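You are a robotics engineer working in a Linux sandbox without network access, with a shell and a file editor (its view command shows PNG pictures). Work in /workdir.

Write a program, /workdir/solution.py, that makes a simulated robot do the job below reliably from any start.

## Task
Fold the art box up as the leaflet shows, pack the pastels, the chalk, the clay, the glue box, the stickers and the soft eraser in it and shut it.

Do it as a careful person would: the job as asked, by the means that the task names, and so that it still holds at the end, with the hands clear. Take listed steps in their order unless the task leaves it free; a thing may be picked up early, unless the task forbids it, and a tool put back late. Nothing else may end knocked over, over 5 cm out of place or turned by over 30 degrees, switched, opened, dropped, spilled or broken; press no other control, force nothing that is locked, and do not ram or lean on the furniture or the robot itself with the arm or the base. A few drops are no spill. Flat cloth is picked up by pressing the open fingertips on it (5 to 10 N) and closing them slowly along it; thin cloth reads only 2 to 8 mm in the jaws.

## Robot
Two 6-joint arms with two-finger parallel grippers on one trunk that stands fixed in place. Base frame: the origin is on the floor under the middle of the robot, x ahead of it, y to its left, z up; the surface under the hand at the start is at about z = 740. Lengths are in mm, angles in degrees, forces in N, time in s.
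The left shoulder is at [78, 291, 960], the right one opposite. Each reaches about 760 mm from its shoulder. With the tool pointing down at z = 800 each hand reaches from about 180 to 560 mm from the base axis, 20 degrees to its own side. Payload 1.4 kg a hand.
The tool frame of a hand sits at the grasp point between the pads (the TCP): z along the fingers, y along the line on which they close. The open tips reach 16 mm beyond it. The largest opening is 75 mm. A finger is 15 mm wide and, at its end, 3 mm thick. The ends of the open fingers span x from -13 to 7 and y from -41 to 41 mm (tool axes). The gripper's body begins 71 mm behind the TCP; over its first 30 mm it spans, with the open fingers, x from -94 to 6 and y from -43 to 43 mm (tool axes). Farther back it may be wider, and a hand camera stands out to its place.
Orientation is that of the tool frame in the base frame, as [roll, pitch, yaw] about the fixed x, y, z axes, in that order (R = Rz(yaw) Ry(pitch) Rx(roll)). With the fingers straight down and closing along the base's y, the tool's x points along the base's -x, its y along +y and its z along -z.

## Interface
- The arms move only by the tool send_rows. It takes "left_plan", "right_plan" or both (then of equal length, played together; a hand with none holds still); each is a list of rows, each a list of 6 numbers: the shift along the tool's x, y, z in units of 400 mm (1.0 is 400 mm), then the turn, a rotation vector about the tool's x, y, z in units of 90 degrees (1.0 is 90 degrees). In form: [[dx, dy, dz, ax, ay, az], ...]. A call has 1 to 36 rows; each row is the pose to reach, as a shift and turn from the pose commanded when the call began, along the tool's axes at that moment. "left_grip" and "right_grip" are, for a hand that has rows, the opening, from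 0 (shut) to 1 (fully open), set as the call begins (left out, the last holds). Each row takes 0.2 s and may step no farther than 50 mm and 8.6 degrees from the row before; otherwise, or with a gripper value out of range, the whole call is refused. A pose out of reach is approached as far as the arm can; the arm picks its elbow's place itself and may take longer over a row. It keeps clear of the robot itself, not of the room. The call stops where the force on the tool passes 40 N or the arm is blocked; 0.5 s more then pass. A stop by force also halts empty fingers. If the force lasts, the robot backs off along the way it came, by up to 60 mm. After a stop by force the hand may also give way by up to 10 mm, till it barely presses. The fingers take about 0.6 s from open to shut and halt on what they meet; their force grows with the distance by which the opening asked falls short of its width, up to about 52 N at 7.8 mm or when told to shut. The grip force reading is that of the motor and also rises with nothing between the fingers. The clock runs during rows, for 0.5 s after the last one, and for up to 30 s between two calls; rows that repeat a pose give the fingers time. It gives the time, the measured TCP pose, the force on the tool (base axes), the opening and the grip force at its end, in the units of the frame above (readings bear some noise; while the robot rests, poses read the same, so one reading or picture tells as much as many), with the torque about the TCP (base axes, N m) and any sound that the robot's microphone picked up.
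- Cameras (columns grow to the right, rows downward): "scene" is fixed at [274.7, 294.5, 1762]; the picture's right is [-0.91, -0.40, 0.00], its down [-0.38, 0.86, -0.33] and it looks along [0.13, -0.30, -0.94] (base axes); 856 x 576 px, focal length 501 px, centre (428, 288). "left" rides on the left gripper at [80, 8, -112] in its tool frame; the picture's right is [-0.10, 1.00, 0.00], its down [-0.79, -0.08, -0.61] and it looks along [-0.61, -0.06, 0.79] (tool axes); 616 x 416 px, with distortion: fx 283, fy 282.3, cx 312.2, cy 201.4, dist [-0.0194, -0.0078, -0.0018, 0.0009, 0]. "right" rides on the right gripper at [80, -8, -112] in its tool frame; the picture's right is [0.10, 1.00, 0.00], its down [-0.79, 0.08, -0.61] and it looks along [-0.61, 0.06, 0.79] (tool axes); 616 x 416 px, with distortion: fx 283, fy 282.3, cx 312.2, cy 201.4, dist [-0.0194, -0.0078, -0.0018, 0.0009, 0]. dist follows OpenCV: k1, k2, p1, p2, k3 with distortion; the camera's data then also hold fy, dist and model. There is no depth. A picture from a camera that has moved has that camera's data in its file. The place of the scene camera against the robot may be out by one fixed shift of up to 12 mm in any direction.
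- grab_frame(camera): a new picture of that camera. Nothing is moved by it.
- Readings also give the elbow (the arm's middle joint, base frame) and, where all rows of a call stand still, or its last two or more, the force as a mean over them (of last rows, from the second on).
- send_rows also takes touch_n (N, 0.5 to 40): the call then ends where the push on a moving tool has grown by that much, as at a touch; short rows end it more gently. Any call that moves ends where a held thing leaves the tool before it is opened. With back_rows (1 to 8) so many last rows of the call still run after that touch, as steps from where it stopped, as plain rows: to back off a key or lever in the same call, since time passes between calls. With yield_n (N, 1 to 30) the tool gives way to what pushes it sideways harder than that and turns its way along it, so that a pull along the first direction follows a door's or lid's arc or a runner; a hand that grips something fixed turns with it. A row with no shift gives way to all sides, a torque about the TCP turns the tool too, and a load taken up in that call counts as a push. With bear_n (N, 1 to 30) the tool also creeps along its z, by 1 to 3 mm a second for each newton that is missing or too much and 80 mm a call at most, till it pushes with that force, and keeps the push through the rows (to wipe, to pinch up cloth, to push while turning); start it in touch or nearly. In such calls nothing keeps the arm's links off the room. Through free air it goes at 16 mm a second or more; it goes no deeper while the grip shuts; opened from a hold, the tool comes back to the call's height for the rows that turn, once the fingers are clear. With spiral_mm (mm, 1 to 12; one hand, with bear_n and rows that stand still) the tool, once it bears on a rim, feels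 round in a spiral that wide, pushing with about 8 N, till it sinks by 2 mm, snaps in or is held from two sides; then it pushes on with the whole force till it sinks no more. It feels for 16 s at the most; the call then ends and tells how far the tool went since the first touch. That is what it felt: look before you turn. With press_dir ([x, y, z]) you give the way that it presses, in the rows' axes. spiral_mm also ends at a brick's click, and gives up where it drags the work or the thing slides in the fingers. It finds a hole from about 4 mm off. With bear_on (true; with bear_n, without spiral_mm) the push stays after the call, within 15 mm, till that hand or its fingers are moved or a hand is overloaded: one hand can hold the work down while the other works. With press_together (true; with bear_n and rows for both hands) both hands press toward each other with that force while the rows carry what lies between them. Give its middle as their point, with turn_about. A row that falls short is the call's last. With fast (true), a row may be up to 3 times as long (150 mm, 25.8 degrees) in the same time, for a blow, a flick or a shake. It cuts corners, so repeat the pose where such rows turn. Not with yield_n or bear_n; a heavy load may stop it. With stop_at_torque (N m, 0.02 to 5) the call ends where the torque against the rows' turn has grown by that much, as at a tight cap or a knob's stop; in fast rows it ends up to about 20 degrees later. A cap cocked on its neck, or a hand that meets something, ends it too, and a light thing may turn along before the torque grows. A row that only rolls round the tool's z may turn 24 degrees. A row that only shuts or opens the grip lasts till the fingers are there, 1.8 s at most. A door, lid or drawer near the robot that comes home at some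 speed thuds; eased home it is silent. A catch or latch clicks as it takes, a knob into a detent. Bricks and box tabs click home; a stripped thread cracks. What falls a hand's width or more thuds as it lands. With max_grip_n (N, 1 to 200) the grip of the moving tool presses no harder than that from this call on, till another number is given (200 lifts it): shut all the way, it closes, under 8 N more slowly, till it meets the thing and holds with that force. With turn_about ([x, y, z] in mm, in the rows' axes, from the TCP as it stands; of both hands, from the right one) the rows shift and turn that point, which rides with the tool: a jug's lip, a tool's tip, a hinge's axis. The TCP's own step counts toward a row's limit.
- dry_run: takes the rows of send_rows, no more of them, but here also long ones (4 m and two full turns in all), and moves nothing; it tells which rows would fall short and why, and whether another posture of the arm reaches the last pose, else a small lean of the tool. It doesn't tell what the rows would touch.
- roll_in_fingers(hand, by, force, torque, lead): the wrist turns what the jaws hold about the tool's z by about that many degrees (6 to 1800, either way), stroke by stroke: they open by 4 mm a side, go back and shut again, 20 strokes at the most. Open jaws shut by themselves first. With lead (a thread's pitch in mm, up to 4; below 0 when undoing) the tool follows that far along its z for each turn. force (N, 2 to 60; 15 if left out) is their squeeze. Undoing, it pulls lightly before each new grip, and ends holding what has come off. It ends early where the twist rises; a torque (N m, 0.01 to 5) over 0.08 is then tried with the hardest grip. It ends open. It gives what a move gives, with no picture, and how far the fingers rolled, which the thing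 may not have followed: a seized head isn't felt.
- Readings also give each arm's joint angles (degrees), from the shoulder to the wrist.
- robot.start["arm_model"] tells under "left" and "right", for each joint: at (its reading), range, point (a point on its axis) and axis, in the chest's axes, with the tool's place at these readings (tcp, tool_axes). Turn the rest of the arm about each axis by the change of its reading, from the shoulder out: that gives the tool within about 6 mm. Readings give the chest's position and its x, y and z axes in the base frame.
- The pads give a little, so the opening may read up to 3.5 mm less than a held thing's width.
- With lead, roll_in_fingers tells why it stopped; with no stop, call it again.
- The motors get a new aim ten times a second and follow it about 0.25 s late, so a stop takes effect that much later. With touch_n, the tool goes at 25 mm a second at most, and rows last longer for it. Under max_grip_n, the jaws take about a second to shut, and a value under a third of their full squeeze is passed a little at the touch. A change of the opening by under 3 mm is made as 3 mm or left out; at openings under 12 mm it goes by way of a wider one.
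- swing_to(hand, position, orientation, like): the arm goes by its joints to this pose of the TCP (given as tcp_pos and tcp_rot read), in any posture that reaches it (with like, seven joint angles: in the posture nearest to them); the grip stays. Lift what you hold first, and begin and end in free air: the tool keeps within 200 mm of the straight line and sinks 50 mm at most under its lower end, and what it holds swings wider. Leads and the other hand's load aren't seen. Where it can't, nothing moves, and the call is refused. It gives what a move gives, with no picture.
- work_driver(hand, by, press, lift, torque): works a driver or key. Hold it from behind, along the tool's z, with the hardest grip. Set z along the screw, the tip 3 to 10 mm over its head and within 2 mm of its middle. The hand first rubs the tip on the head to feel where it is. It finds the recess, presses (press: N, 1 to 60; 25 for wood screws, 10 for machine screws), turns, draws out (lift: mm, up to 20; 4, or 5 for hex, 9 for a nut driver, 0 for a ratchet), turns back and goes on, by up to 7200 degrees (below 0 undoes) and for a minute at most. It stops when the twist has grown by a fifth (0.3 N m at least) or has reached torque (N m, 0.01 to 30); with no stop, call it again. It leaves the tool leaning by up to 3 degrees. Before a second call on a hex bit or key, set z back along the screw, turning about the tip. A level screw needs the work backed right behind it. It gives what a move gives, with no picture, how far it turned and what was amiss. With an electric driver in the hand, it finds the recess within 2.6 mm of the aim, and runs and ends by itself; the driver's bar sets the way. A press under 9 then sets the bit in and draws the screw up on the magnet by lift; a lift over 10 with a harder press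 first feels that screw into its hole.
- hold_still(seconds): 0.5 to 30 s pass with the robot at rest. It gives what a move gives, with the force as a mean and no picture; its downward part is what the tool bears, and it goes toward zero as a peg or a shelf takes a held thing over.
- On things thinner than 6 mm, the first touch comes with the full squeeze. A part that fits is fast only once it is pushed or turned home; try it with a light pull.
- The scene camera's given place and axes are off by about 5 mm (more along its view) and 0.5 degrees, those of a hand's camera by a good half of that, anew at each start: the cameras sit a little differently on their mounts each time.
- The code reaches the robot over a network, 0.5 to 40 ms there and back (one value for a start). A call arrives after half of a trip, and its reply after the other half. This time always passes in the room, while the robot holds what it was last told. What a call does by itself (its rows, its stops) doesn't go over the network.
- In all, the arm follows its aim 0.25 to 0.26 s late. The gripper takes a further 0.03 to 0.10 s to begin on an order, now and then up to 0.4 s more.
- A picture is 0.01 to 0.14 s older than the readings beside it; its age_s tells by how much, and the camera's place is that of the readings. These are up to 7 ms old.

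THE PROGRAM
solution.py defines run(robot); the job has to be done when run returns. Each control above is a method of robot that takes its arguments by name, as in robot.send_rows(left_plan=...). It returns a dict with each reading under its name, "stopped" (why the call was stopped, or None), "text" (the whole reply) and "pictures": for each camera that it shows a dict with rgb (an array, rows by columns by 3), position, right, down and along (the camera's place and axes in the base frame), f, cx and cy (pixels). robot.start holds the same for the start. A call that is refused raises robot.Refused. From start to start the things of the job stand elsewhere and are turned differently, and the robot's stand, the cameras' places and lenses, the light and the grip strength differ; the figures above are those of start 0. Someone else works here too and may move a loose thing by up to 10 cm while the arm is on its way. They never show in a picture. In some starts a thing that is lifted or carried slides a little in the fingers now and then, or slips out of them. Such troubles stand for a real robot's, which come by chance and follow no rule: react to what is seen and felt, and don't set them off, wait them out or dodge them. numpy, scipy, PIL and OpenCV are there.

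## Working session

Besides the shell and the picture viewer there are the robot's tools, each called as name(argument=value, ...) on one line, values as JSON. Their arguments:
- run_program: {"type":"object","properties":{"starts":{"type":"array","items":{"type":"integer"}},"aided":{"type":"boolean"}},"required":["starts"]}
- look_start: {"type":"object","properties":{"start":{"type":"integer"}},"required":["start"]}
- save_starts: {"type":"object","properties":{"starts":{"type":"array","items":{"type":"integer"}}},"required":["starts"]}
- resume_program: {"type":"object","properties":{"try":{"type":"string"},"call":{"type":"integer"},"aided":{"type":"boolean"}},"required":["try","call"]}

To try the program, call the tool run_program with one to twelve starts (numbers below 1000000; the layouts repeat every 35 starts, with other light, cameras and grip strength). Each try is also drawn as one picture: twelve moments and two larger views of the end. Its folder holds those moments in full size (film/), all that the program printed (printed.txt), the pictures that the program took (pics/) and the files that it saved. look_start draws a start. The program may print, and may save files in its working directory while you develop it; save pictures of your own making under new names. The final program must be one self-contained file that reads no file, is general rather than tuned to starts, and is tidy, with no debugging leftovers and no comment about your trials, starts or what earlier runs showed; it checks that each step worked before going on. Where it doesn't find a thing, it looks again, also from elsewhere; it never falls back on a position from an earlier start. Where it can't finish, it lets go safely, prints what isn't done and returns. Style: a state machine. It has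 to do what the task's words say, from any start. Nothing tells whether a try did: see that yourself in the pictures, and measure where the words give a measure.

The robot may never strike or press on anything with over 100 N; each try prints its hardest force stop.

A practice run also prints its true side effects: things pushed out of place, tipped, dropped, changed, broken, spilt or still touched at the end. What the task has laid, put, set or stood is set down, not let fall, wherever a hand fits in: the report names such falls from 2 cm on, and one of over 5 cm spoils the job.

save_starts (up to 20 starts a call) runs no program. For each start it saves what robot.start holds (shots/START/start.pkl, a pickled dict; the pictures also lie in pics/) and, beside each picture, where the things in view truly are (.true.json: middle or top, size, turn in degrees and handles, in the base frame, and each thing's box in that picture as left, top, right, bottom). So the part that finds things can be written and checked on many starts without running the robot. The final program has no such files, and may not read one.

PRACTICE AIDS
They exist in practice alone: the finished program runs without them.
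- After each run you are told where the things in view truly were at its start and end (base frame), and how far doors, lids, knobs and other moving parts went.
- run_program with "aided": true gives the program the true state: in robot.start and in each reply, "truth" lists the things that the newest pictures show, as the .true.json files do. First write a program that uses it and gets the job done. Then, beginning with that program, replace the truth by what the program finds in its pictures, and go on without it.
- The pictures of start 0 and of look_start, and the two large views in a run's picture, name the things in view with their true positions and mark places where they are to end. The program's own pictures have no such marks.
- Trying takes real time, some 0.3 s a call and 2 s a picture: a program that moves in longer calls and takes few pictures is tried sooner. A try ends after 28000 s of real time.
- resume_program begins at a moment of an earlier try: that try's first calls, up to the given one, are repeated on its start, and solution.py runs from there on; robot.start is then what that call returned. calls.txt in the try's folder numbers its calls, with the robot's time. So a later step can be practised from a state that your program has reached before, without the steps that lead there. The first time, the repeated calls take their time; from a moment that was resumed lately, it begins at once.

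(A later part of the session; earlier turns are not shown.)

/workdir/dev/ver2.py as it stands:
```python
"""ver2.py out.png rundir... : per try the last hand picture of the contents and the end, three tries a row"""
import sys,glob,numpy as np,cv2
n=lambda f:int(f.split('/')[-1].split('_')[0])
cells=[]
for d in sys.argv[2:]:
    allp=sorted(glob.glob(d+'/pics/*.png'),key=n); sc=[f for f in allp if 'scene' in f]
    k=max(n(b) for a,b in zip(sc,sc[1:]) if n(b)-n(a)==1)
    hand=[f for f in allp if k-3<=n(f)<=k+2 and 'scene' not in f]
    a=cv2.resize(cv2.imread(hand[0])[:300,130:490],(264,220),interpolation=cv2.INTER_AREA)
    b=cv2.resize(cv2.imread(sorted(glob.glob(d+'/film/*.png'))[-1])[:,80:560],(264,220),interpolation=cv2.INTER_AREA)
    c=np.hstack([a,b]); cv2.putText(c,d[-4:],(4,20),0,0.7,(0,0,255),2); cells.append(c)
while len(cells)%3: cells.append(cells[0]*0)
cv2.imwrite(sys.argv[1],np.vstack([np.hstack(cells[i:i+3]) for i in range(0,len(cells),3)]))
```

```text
truly, at the end (base frame, mm): art box middle [373.0, 34.0, 741.0], turned 171.0 degrees; art box wall top middle [386.0, 116.0, 795.0], turned to 90.2 degrees (shut 90.0, open 0.0); art box front wall middle [386.0, 120.0, 768.0], turned to 89.5 degrees (shut 90.0, open 0.0); art box inner wall middle [385.0, 113.0, 768.0], turned to 89.1 degrees (shut 90.0, open 0.0); art box lid flap middle [384.0, 108.0, 766.0], turned to 85.2 degrees (shut 90.0, open 0.0); art box back wall middle [359.0, -53.0, 768.0], turned to 87.8 degrees (shut 90.0, open 0.0); art box right side middle [272.0, 49.0, 768.0], turned to 90.1 degrees (shut 90.0, open 0.0); art box right lid wing middle [276.0, 44.0, 770.0], turned to 90.8 degrees (shut 90.0, open 0.0); art box lid middle [372.0, 27.0, 791.0], turned to 94.6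 degrees (shut 90.0, open 0.0); art box right back ear middle [289.0, -38.0, 768.0], turned to 89.5 degrees (shut 90.0, open 0.0); art box left lid wing middle [468.0, 15.0, 770.0], turned to 88.6 degrees (shut 90.0, open 0.0); art box left side middle [473.0, 18.0, 768.0], turned to 89.9 degrees (shut 90.0, open 0.0)
truly, parts that move: art box right front ear turns from 90 (shut) to 0 (open) degrees: -0 at the start, -77.7 to 144.7 on the way, 89.6 at the end; art box right side turns from 90 (shut) to 0 (open) degrees: 0 at the start, 0 to 161 on the way, 90.1 at the end; art box front wall turns from 90 (shut) to 0 (open) degrees: -0 at the start, -0 to 90.5 on the way, 89.5 at the end; art box wall top turns from 90 (shut) to 0 (open) degrees: -0 at the start, -0 to 97.3 on the way, 90.2 at the end; art box inner wall turns from 90 (shut) to 0 (open) degrees: -0 at the start, -0 to 119.8 on the way, 89.1 at the end; art box right back ear turns from 90 (shut) to 0 (open) degrees: 0 at the start, -77.7 to 172 on the way, 89.5 at the end; art box back wall turns from 90 (shut) to 0 (open) degrees: -0 at the start, -2.1 to 90.5 on the way, 87.8 at the end; art box left front ear turns from 90 (shut) to 0 (open) degrees: -0 at the start, -52.3 to 146 on the way, 89.6 at the end
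The box is folded up, packed and shut.

start 3111: the program ran to its end; ended at 891 s after 498 calls; force stops 0; side effects: none; picture: runs/123_start3111/film.png
truly, at the start (base frame, mm): art box middle [499.0, -80.0, 741.0], turned -20.0 degrees; pastels middle [372.0, 261.0, 748.0], turned 56.0 degrees; art box inside top [500.0, -78.0, 743.0], turned -20.0 degrees; chalk middle [472.0, 391.0, 750.0], turned 72.0 degrees; clay middle [684.0, 344.0, 749.0], turned 87.0 degrees; glue box middle [371.0, -305.0, 750.0], turned -22.0 degrees; stickers middle [537.0, -365.0, 750.0], turned -28.0 degrees; soft eraser middle [463.0, -440.0, 748.0], turned -165.0 degrees; art box left front ear middle [340.0, -142.0, 741.0], turned to -0.0 degrees (shut 90.0, open 0.0); art box wall top middle [450.0, -214.0, 741.0], turned to -0.0 degrees (shut 90.0, open 0.0); art box front wall middle [460.0, -186.0, 741.0], turned to -0.0 degrees (shut 90.0, open 0.0); art box inner wall middle [440.0, -242.0, 741.0], turned to -0.0 degrees (shut 90.0, open 0.0); art box left side middle [379.0, -36.0, 741.0], turned to 0.0 degrees (shut 90.0, open 0.0); art box right front ear middle [581.0, -229.0, 741.0], turned to -0.0 degrees (shut 90.0, open 0.0); art box left back ear middle [417.0, 70.0, 741.0], turned to 0.0 degrees (shut 90.0, open 0.0); art box back wall middle [538.0, 27.0, 741.0], turned to -0.0 degrees (shut 90.0, open 0.0)
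truly, at the end (base frame, mm): art box middle [400.0, -42.0, 741.0], turned 9.0 degrees; art box wall top middle [413.0, -124.0, 795.0], turned to 85.9 degrees (shut 90.0, open 0.0); art box front wall middle [414.0, -127.0, 768.0], turned to 89.5 degrees (shut 90.0, open 0.0); art box inner wall middle [413.0, -120.0, 769.0], turned to 93.3 degrees (shut 90.0, open 0.0); art box lid flap middle [412.0, -116.0, 766.0], turned to 85.4 degrees (shut 90.0, open 0.0); art box left side middle [300.0, -58.0, 768.0], turned to 89.7 degrees (shut 90.0, open 0.0); art box left lid wing middle [304.0, -53.0, 771.0], turned to 91.2 degrees (shut 90.0, open 0.0); art box lid middle [399.0, -35.0, 791.0], turned to 94.4 degrees (shut 90.0, open 0.0); art box back wall middle [386.0, 45.0, 768.0], turned to 87.8 degrees (shut 90.0, open 0.0); art box right lid wing middle [494.0, -22.0, 771.0], turned to 91.7 degrees (shut 90.0, open 0.0); art box right side middle [500.0, -25.0, 768.0], turned to 89.7 degrees (shut 90.0, open 0.0)
truly, parts that move: art box left front ear turns from 90 (shut) to 0 (open) degrees: -0 at the start, -77.8 to 144.4 on the way, 89.6 at the end; art box wall top turns from 90 (shut) to 0 (open) degrees: -0 at the start, -0 to 94.2 on the way, 85.9 at the end; art box front wall turns from 90 (shut) to 0 (open) degrees: -0 at the start, -0 to 90.5 on the way, 89.5 at the end; art box inner wall turns from 90 (shut) to 0 (open) degrees: -0 at the start, -0 to 120.7 on the way, 93.3 at the end; art box left side turns from 90 (shut) to 0 (open) degrees: 0 at the start, -0.1 to 161 on the way, 89.7 at the end; art box right front ear turns from 90 (shut) to 0 (open) degrees: -0 at the start, -54.7 to 145.8 on the way, 89.6 at the end; art box left back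 ear turns from 90 (shut) to 0 (open) degrees: 0 at the start, -77.7 to 172 on the way, 89.5 at the end; art box back wall turns from 90 (shut) to 0 (open) degrees: -0 at the start, -0.3 to 90.5 on the way, 87.8 at the end
The box is folded up, packed and shut.

start 3112: the program ran to its end; ended at 958 s after 525 calls; force stops 0; side effects: none; picture: runs/123_start3112/film.png
truly, at the start (base frame, mm): art box middle [430.0, 37.0, 741.0], turned 26.0 degrees; pastels middle [371.0, 458.0, 748.0], turned 115.0 degrees; art box inside top [430.0, 39.0, 743.0], turned 26.0 degrees; chalk middle [594.0, 517.0, 750.0], turned 32.0 degrees; clay middle [584.0, 346.0, 749.0], turned -151.0 degrees; glue box middle [372.0, -308.0, 750.0], turned -78.0 degrees; stickers middle [313.0, -214.0, 750.0], turned 101.0 degrees; soft eraser middle [454.0, -322.0, 748.0], turned 64.0 degrees; art box left side middle [315.0, -18.0, 741.0], turned to 0.0 degrees (shut 90.0, open 0.0); art box left back ear middle [266.0, 83.0, 741.0], turned to 0.0 degrees (shut 90.0, open 0.0); art box left lid wing middle [227.0, 189.0, 741.0], turned to 0.0 degrees (shut 90.0, open 0.0); art box back wall middle [381.0, 139.0, 741.0], turned to -0.0 degrees (shut 90.0, open 0.0); art box lid middle [335.0, 237.0, 741.0], turned to -0.0 degrees (shut 90.0, open 0.0); art box left front ear middle [364.0, -120.0, 741.0], turned to -0.0 degrees (shut 90.0, open 0.0); art box lid flap middle [290.0, 330.0, 741.0], turned to 0.0 degrees (shut 90.0, open 0.0); art box right lid wing middle [439.0, 291.0, 741.0], turned to 0.0 degrees (shut 90.0, open 0.0)
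truly, at the end (base frame, mm): art box middle [372.0, -32.0, 741.0], turned 10.0 degrees; art box wall top middle [387.0, -114.0, 795.0], turned to 89.9 degrees (shut 90.0, open 0.0); art box front wall middle [388.0, -117.0, 768.0], turned to 89.5 degrees (shut 90.0, open 0.0); art box inner wall middle [386.0, -110.0, 768.0], turned to 89.3 degrees (shut 90.0, open 0.0); art box lid flap middle [386.0, -106.0, 768.0], turned to 85.9 degrees (shut 90.0, open 0.0); art box back wall middle [356.0, 54.0, 768.0], turned to 87.7 degrees (shut 90.0, open 0.0); art box left side middle [272.0, -50.0, 768.0], turned to 89.7 degrees (shut 90.0, open 0.0); art box left lid wing middle [276.0, -45.0, 771.0], turned to 91.1 degrees (shut 90.0, open 0.0); art box lid middle [371.0, -25.0, 792.0], turned to 93.9 degrees (shut 90.0, open 0.0); art box right side middle [472.0, -14.0, 768.0], turned to 89.7 degrees (shut 90.0, open 0.0)
truly, parts that move: art box left side turns from 90 (shut) to 0 (open) degrees: 0 at the start, 0 to 161 on the way, 89.7 at the end; art box left back ear turns from 90 (shut) to 0 (open) degrees: 0 at the start, -77.5 to 172 on the way, 89.5 at the end; art box left lid wing turns from 90 (shut) to 0 (open) degrees: 0 at the start, 0 to 155.3 on the way, 91.1 at the end; art box back wall turns from 90 (shut) to 0 (open) degrees: -0 at the start, -0.2 to 90.5 on the way, 87.7 at the end; art box lid turns from 90 (shut) to 0 (open) degrees: -0 at the start, -1.4 to 94.6 on the way, 93.9 at the end; art box left front ear turns from 90 (shut) to 0 (open) degrees: -0 at the start, -77.6 to 145.3 on the way, 89.6 at the end; art box lid flap turns from 90 (shut) to 0 (open) degrees: 0 at the start, -1.4 to 149.2 on the way, 85.9 at the end; art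 box right lid wing turns from 90 (shut) to 0 (open) degrees: 0 at the start, -0.2 to 150.1 on the way, 88.2 at the end
The box is folded up, packed and shut.

start 3113: the program ran to its end; ended at 984 s after 535 calls; force stops 0; side effects: none; picture: runs/123_start3113/film.png
truly, at the start (base frame, mm): art box middle [446.0, -127.0, 741.0], turned 4.0 degrees; pastels middle [627.0, 258.0, 748.0], turned 50.0 degrees; art box inside top [446.0, -125.0, 743.0], turned 4.0 degrees; chalk middle [398.0, 320.0, 750.0], turned 151.0 degrees; clay middle [621.0, 105.0, 749.0], turned -114.0 degrees; glue box middle [327.0, -363.0, 750.0], turned 5.0 degrees; stickers middle [618.0, -517.0, 750.0], turned -19.0 degrees; soft eraser middle [505.0, -418.0, 748.0], turned 90.0 degrees; art box left front ear middle [327.0, -249.0, 741.0], turned to -0.0 degrees (shut 90.0, open 0.0); art box front wall middle [455.0, -240.0, 741.0], turned to -0.0 degrees (shut 90.0, open 0.0); art box wall top middle [457.0, -270.0, 741.0], turned to -0.0 degrees (shut 90.0, open 0.0); art box inner wall middle [460.0, -299.0, 741.0], turned to -0.0 degrees (shut 90.0, open 0.0); art box left side middle [318.0, -137.0, 741.0], turned to 0.0 degrees (shut 90.0, open 0.0); art box right front ear middle [582.0, -229.0, 741.0], turned to -0.0 degrees (shut 90.0, open 0.0); art box left back ear middle [310.0, -25.0, 741.0], turned to 0.0 degrees (shut 90.0, open 0.0); art box right side middle [574.0, -117.0, 741.0], turned to 0.0 degrees (shut 90.0, open 0.0)
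truly, at the end (base frame, mm): art box middle [371.0, -91.0, 741.0], turned 9.0 degrees; art box wall top middle [383.0, -174.0, 795.0], turned to 88.3 degrees (shut 90.0, open 0.0); art box front wall middle [384.0, -177.0, 768.0], turned to 89.5 degrees (shut 90.0, open 0.0); art box inner wall middle [383.0, -170.0, 769.0], turned to 90.9 degrees (shut 90.0, open 0.0); art box lid flap middle [382.0, -166.0, 766.0], turned to 85.2 degrees (shut 90.0, open 0.0); art box lid middle [370.0, -84.0, 791.0], turned to 94.6 degrees (shut 90.0, open 0.0); art box left side middle [270.0, -107.0, 768.0], turned to 89.7 degrees (shut 90.0, open 0.0); art box left lid wing middle [273.0, -102.0, 770.0], turned to 88.3 degrees (shut 90.0, open 0.0); art box right lid wing middle [466.0, -72.0, 770.0], turned to 88.1 degrees (shut 90.0, open 0.0); art box right side middle [471.0, -76.0, 768.0], turned to 89.7 degrees (shut 90.0, open 0.0); art box back wall middle [357.0, -5.0, 768.0], turned to 87.8 degrees (shut 90.0, open 0.0)
truly, parts that move: art box left front ear turns from 90 (shut) to 0 (open) degrees: -0 at the start, -78.4 to 144.9 on the way, 89.6 at the end; art box front wall turns from 90 (shut) to 0 (open) degrees: -0 at the start, -0 to 90.5 on the way, 89.5 at the end; art box wall top turns from 90 (shut) to 0 (open) degrees: -0 at the start, -0 to 97.4 on the way, 88.3 at the end; art box inner wall turns from 90 (shut) to 0 (open) degrees: -0 at the start, -0 to 120.2 on the way, 90.9 at the end; art box left side turns from 90 (shut) to 0 (open) degrees: 0 at the start, 0 to 161.2 on the way, 89.7 at the end; art box right front ear turns from 90 (shut) to 0 (open) degrees: -0 at the start, -53.7 to 145.9 on the way, 89.6 at the end; art box left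 back ear turns from 90 (shut) to 0 (open) degrees: 0 at the start, -78.3 to 172 on the way, 89.7 at the end; art box right side turns from 90 (shut) to 0 (open) degrees: 0 at the start, 0 to 154.7 on the way, 89.7 at the end
The box is folded up, packed and shut.

start 3114: the program ran to its end; ended at 890 s after 494 calls; force stops 0; side effects: none; picture: runs/123_start3114/film.png
truly, at the start (base frame, mm): art box middle [525.0, 17.0, 741.0], turned 25.0 degrees; pastels middle [571.0, 425.0, 748.0], turned 91.0 degrees; art box inside top [524.0, 19.0, 743.0], turned 25.0 degrees; chalk middle [699.0, 429.0, 750.0], turned 33.0 degrees; clay middle [635.0, 314.0, 749.0], turned 106.0 degrees; glue box middle [441.0, -227.0, 750.0], turned 79.0 degrees; stickers middle [672.0, -303.0, 750.0], turned -63.0 degrees; soft eraser middle [430.0, -304.0, 748.0], turned -178.0 degrees; art box left side middle [408.0, -37.0, 741.0], turned to 0.0 degrees (shut 90.0, open 0.0); art box left front ear middle [456.0, -139.0, 741.0], turned to -0.0 degrees (shut 90.0, open 0.0); art box left back ear middle [361.0, 65.0, 741.0], turned to 0.0 degrees (shut 90.0, open 0.0); art box lid flap middle [387.0, 312.0, 741.0], turned to 0.0 degrees (shut 90.0, open 0.0); art box front wall middle [572.0, -85.0, 741.0], turned to -0.0 degrees (shut 90.0, open 0.0); art box wall top middle [585.0, -113.0, 741.0], turned to -0.0 degrees (shut 90.0, open 0.0); art box inner wall middle [597.0, -139.0, 741.0], turned to -0.0 degrees (shut 90.0, open 0.0); art box left lid wing middle [323.0, 171.0, 741.0], turned to 0.0 degrees (shut 90.0, open 0.0)
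truly, at the end (base frame, mm): art box wall top middle [465.0, -120.0, 795.0], turned to 85.6 degrees (shut 90.0, open 0.0); art box front wall middle [466.0, -123.0, 768.0], turned to 89.5 degrees (shut 90.0, open 0.0); art box inner wall middle [464.0, -116.0, 769.0], turned to 93.6 degrees (shut 90.0, open 0.0); art box lid flap middle [464.0, -112.0, 768.0], turned to 85.9 degrees (shut 90.0, open 0.0); art box left side middle [351.0, -53.0, 768.0], turned to 89.7 degrees (shut 90.0, open 0.0); art box left lid wing middle [355.0, -49.0, 771.0], turned to 88.1 degrees (shut 90.0, open 0.0); art box back wall middle [438.0, 49.0, 768.0], turned to 87.7 degrees (shut 90.0, open 0.0); art box lid middle [451.0, -30.0, 792.0], turned to 93.9 degrees (shut 90.0, open 0.0); art box right lid wing middle [547.0, -18.0, 771.0], turned to 88.6 degrees (shut 90.0, open 0.0); art box right side middle [552.0, -21.0, 768.0], turned to 89.7 degrees (shut 90.0, open 0.0)
truly, parts that move: art box left side turns from 90 (shut) to 0 (open) degrees: 0 at the start, -2.2 to 160.9 on the way, 89.7 at the end; art box left front ear turns from 90 (shut) to 0 (open) degrees: -0 at the start, -77.4 to 144.7 on the way, 89.6 at the end; art box left back ear turns from 90 (shut) to 0 (open) degrees: 0 at the start, -77.4 to 172 on the way, 89.5 at the end; art box lid flap turns from 90 (shut) to 0 (open) degrees: 0 at the start, -0.8 to 148.9 on the way, 85.9 at the end; art box front wall turns from 90 (shut) to 0 (open) degrees: -0 at the start, -0 to 90.5 on the way, 89.5 at the end; art box wall top turns from 90 (shut) to 0 (open) degrees: -0 at the start, -0 to 92 on the way, 85.6 at the end; art box inner wall turns from 90 (shut) to 0 (open) degrees: -0 at the start,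 -0 to 120.3 on the way, 93.6 at the end; art box left lid wing turns from 90 (shut) to 0 (open) degrees: 0 at the start, 0 to 150 on the way, 88.1 at the end
The box is folded up, packed and shut.

start 3127: the program ran to its end; ended at 930 s after 515 calls; force stops 0; side effects: none; picture: runs/123_start3127/film.png
truly, at the start (base frame, mm): art box middle [472.0, -49.0, 741.0], turned 26.0 degrees; pastels middle [367.0, 434.0, 748.0], turned 89.0 degrees; art box inside top [471.0, -48.0, 743.0], turned 26.0 degrees; chalk middle [509.0, 329.0, 750.0], turned -125.0 degrees; clay middle [672.0, 401.0, 749.0], turned 109.0 degrees; glue box middle [669.0, -236.0, 750.0], turned -176.0 degrees; stickers middle [702.0, -347.0, 750.0], turned 87.0 degrees; soft eraser middle [531.0, -335.0, 748.0], turned 107.0 degrees; art box left side middle [357.0, -105.0, 741.0], turned to 0.0 degrees (shut 90.0, open 0.0); art box left back ear middle [308.0, -4.0, 741.0], turned to 0.0 degrees (shut 90.0, open 0.0); art box left front ear middle [406.0, -206.0, 741.0], turned to -0.0 degrees (shut 90.0, open 0.0); art box back wall middle [423.0, 53.0, 741.0], turned to -0.0 degrees (shut 90.0, open 0.0); art box left lid wing middle [268.0, 102.0, 741.0], turned to 0.0 degrees (shut 90.0, open 0.0); art box front wall middle [521.0, -151.0, 741.0], turned to -0.0 degrees (shut 90.0, open 0.0); art box wall top middle [534.0, -178.0, 741.0], turned to -0.0 degrees (shut 90.0, open 0.0); art box lid middle [375.0, 150.0, 741.0], turned to 0.0 degrees (shut 90.0, open 0.0)
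truly, at the end (base frame, mm): art box inside top [375.0, -35.0, 743.0], turned 9.0 degrees; art box wall top middle [388.0, -119.0, 795.0], turned to 90.1 degrees (shut 90.0, open 0.0); art box front wall middle [389.0, -122.0, 768.0], turned to 89.5 degrees (shut 90.0, open 0.0); art box inner wall middle [387.0, -115.0, 768.0], turned to 89.1 degrees (shut 90.0, open 0.0); art box lid flap middle [387.0, -110.0, 766.0], turned to 85.2 degrees (shut 90.0, open 0.0); art box back wall middle [361.0, 50.0, 768.0], turned to 87.8 degrees (shut 90.0, open 0.0); art box left side middle [275.0, -52.0, 768.0], turned to 90.0 degrees (shut 90.0, open 0.0); art box left lid wing middle [278.0, -47.0, 770.0], turned to 88.1 degrees (shut 90.0, open 0.0); art box lid middle [374.0, -29.0, 791.0], turned to 94.5 degrees (shut 90.0, open 0.0); art box right lid wing middle [469.0, -16.0, 770.0], turned to 91.3 degrees (shut 90.0, open 0.0); art box right side middle [475.0, -20.0, 768.0], turned to 89.7 degrees (shut 90.0, open 0.0)
truly, parts that move: art box left side turns from 90 (shut) to 0 (open) degrees: 0 at the start, 0 to 160.9 on the way, 90 at the end; art box left back ear turns from 90 (shut) to 0 (open) degrees: 0 at the start, -77.5 to 172 on the way, 89.5 at the end; art box left front ear turns from 90 (shut) to 0 (open) degrees: -0 at the start, -77.6 to 144.8 on the way, 89.6 at the end; art box back wall turns from 90 (shut) to 0 (open) degrees: -0 at the start, -2 to 90.5 on the way, 87.8 at the end; art box left lid wing turns from 90 (shut) to 0 (open) degrees: 0 at the start, 0 to 149.9 on the way, 88.1 at the end; art box front wall turns from 90 (shut) to 0 (open) degrees: -0 at the start, -0 to 90.5 on the way, 89.5 at the end; art box wall top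 turns from 90 (shut) to 0 (open) degrees: -0 at the start, -0 to 97.4 on the way, 90.1 at the end; art box lid turns from 90 (shut) to 0 (open) degrees: 0 at the start, -1.2 to 94.5 on the way, 94.5 at the end
The box is folded up, packed and shut.
```

```bash
cd /workdir; cmp solution.py bak/solution_122.py && cmp solution.py runs/123_start3127/solution.py && echo unchanged; python3 dev/ver2.py /tmp/w.png runs/123_start*; python3 dev/leaf2.py runs/123_start*; ls -d runs/*_start31[2-9]* | sed 's/.*start//' | sort -u | tr '\n' ' '
```

```text
unchanged
12 tries; 1 moved
123_start3157 L7 2/3
3120 3121 3122 3123 3124 3125 3126 3127 3157 3161 
```

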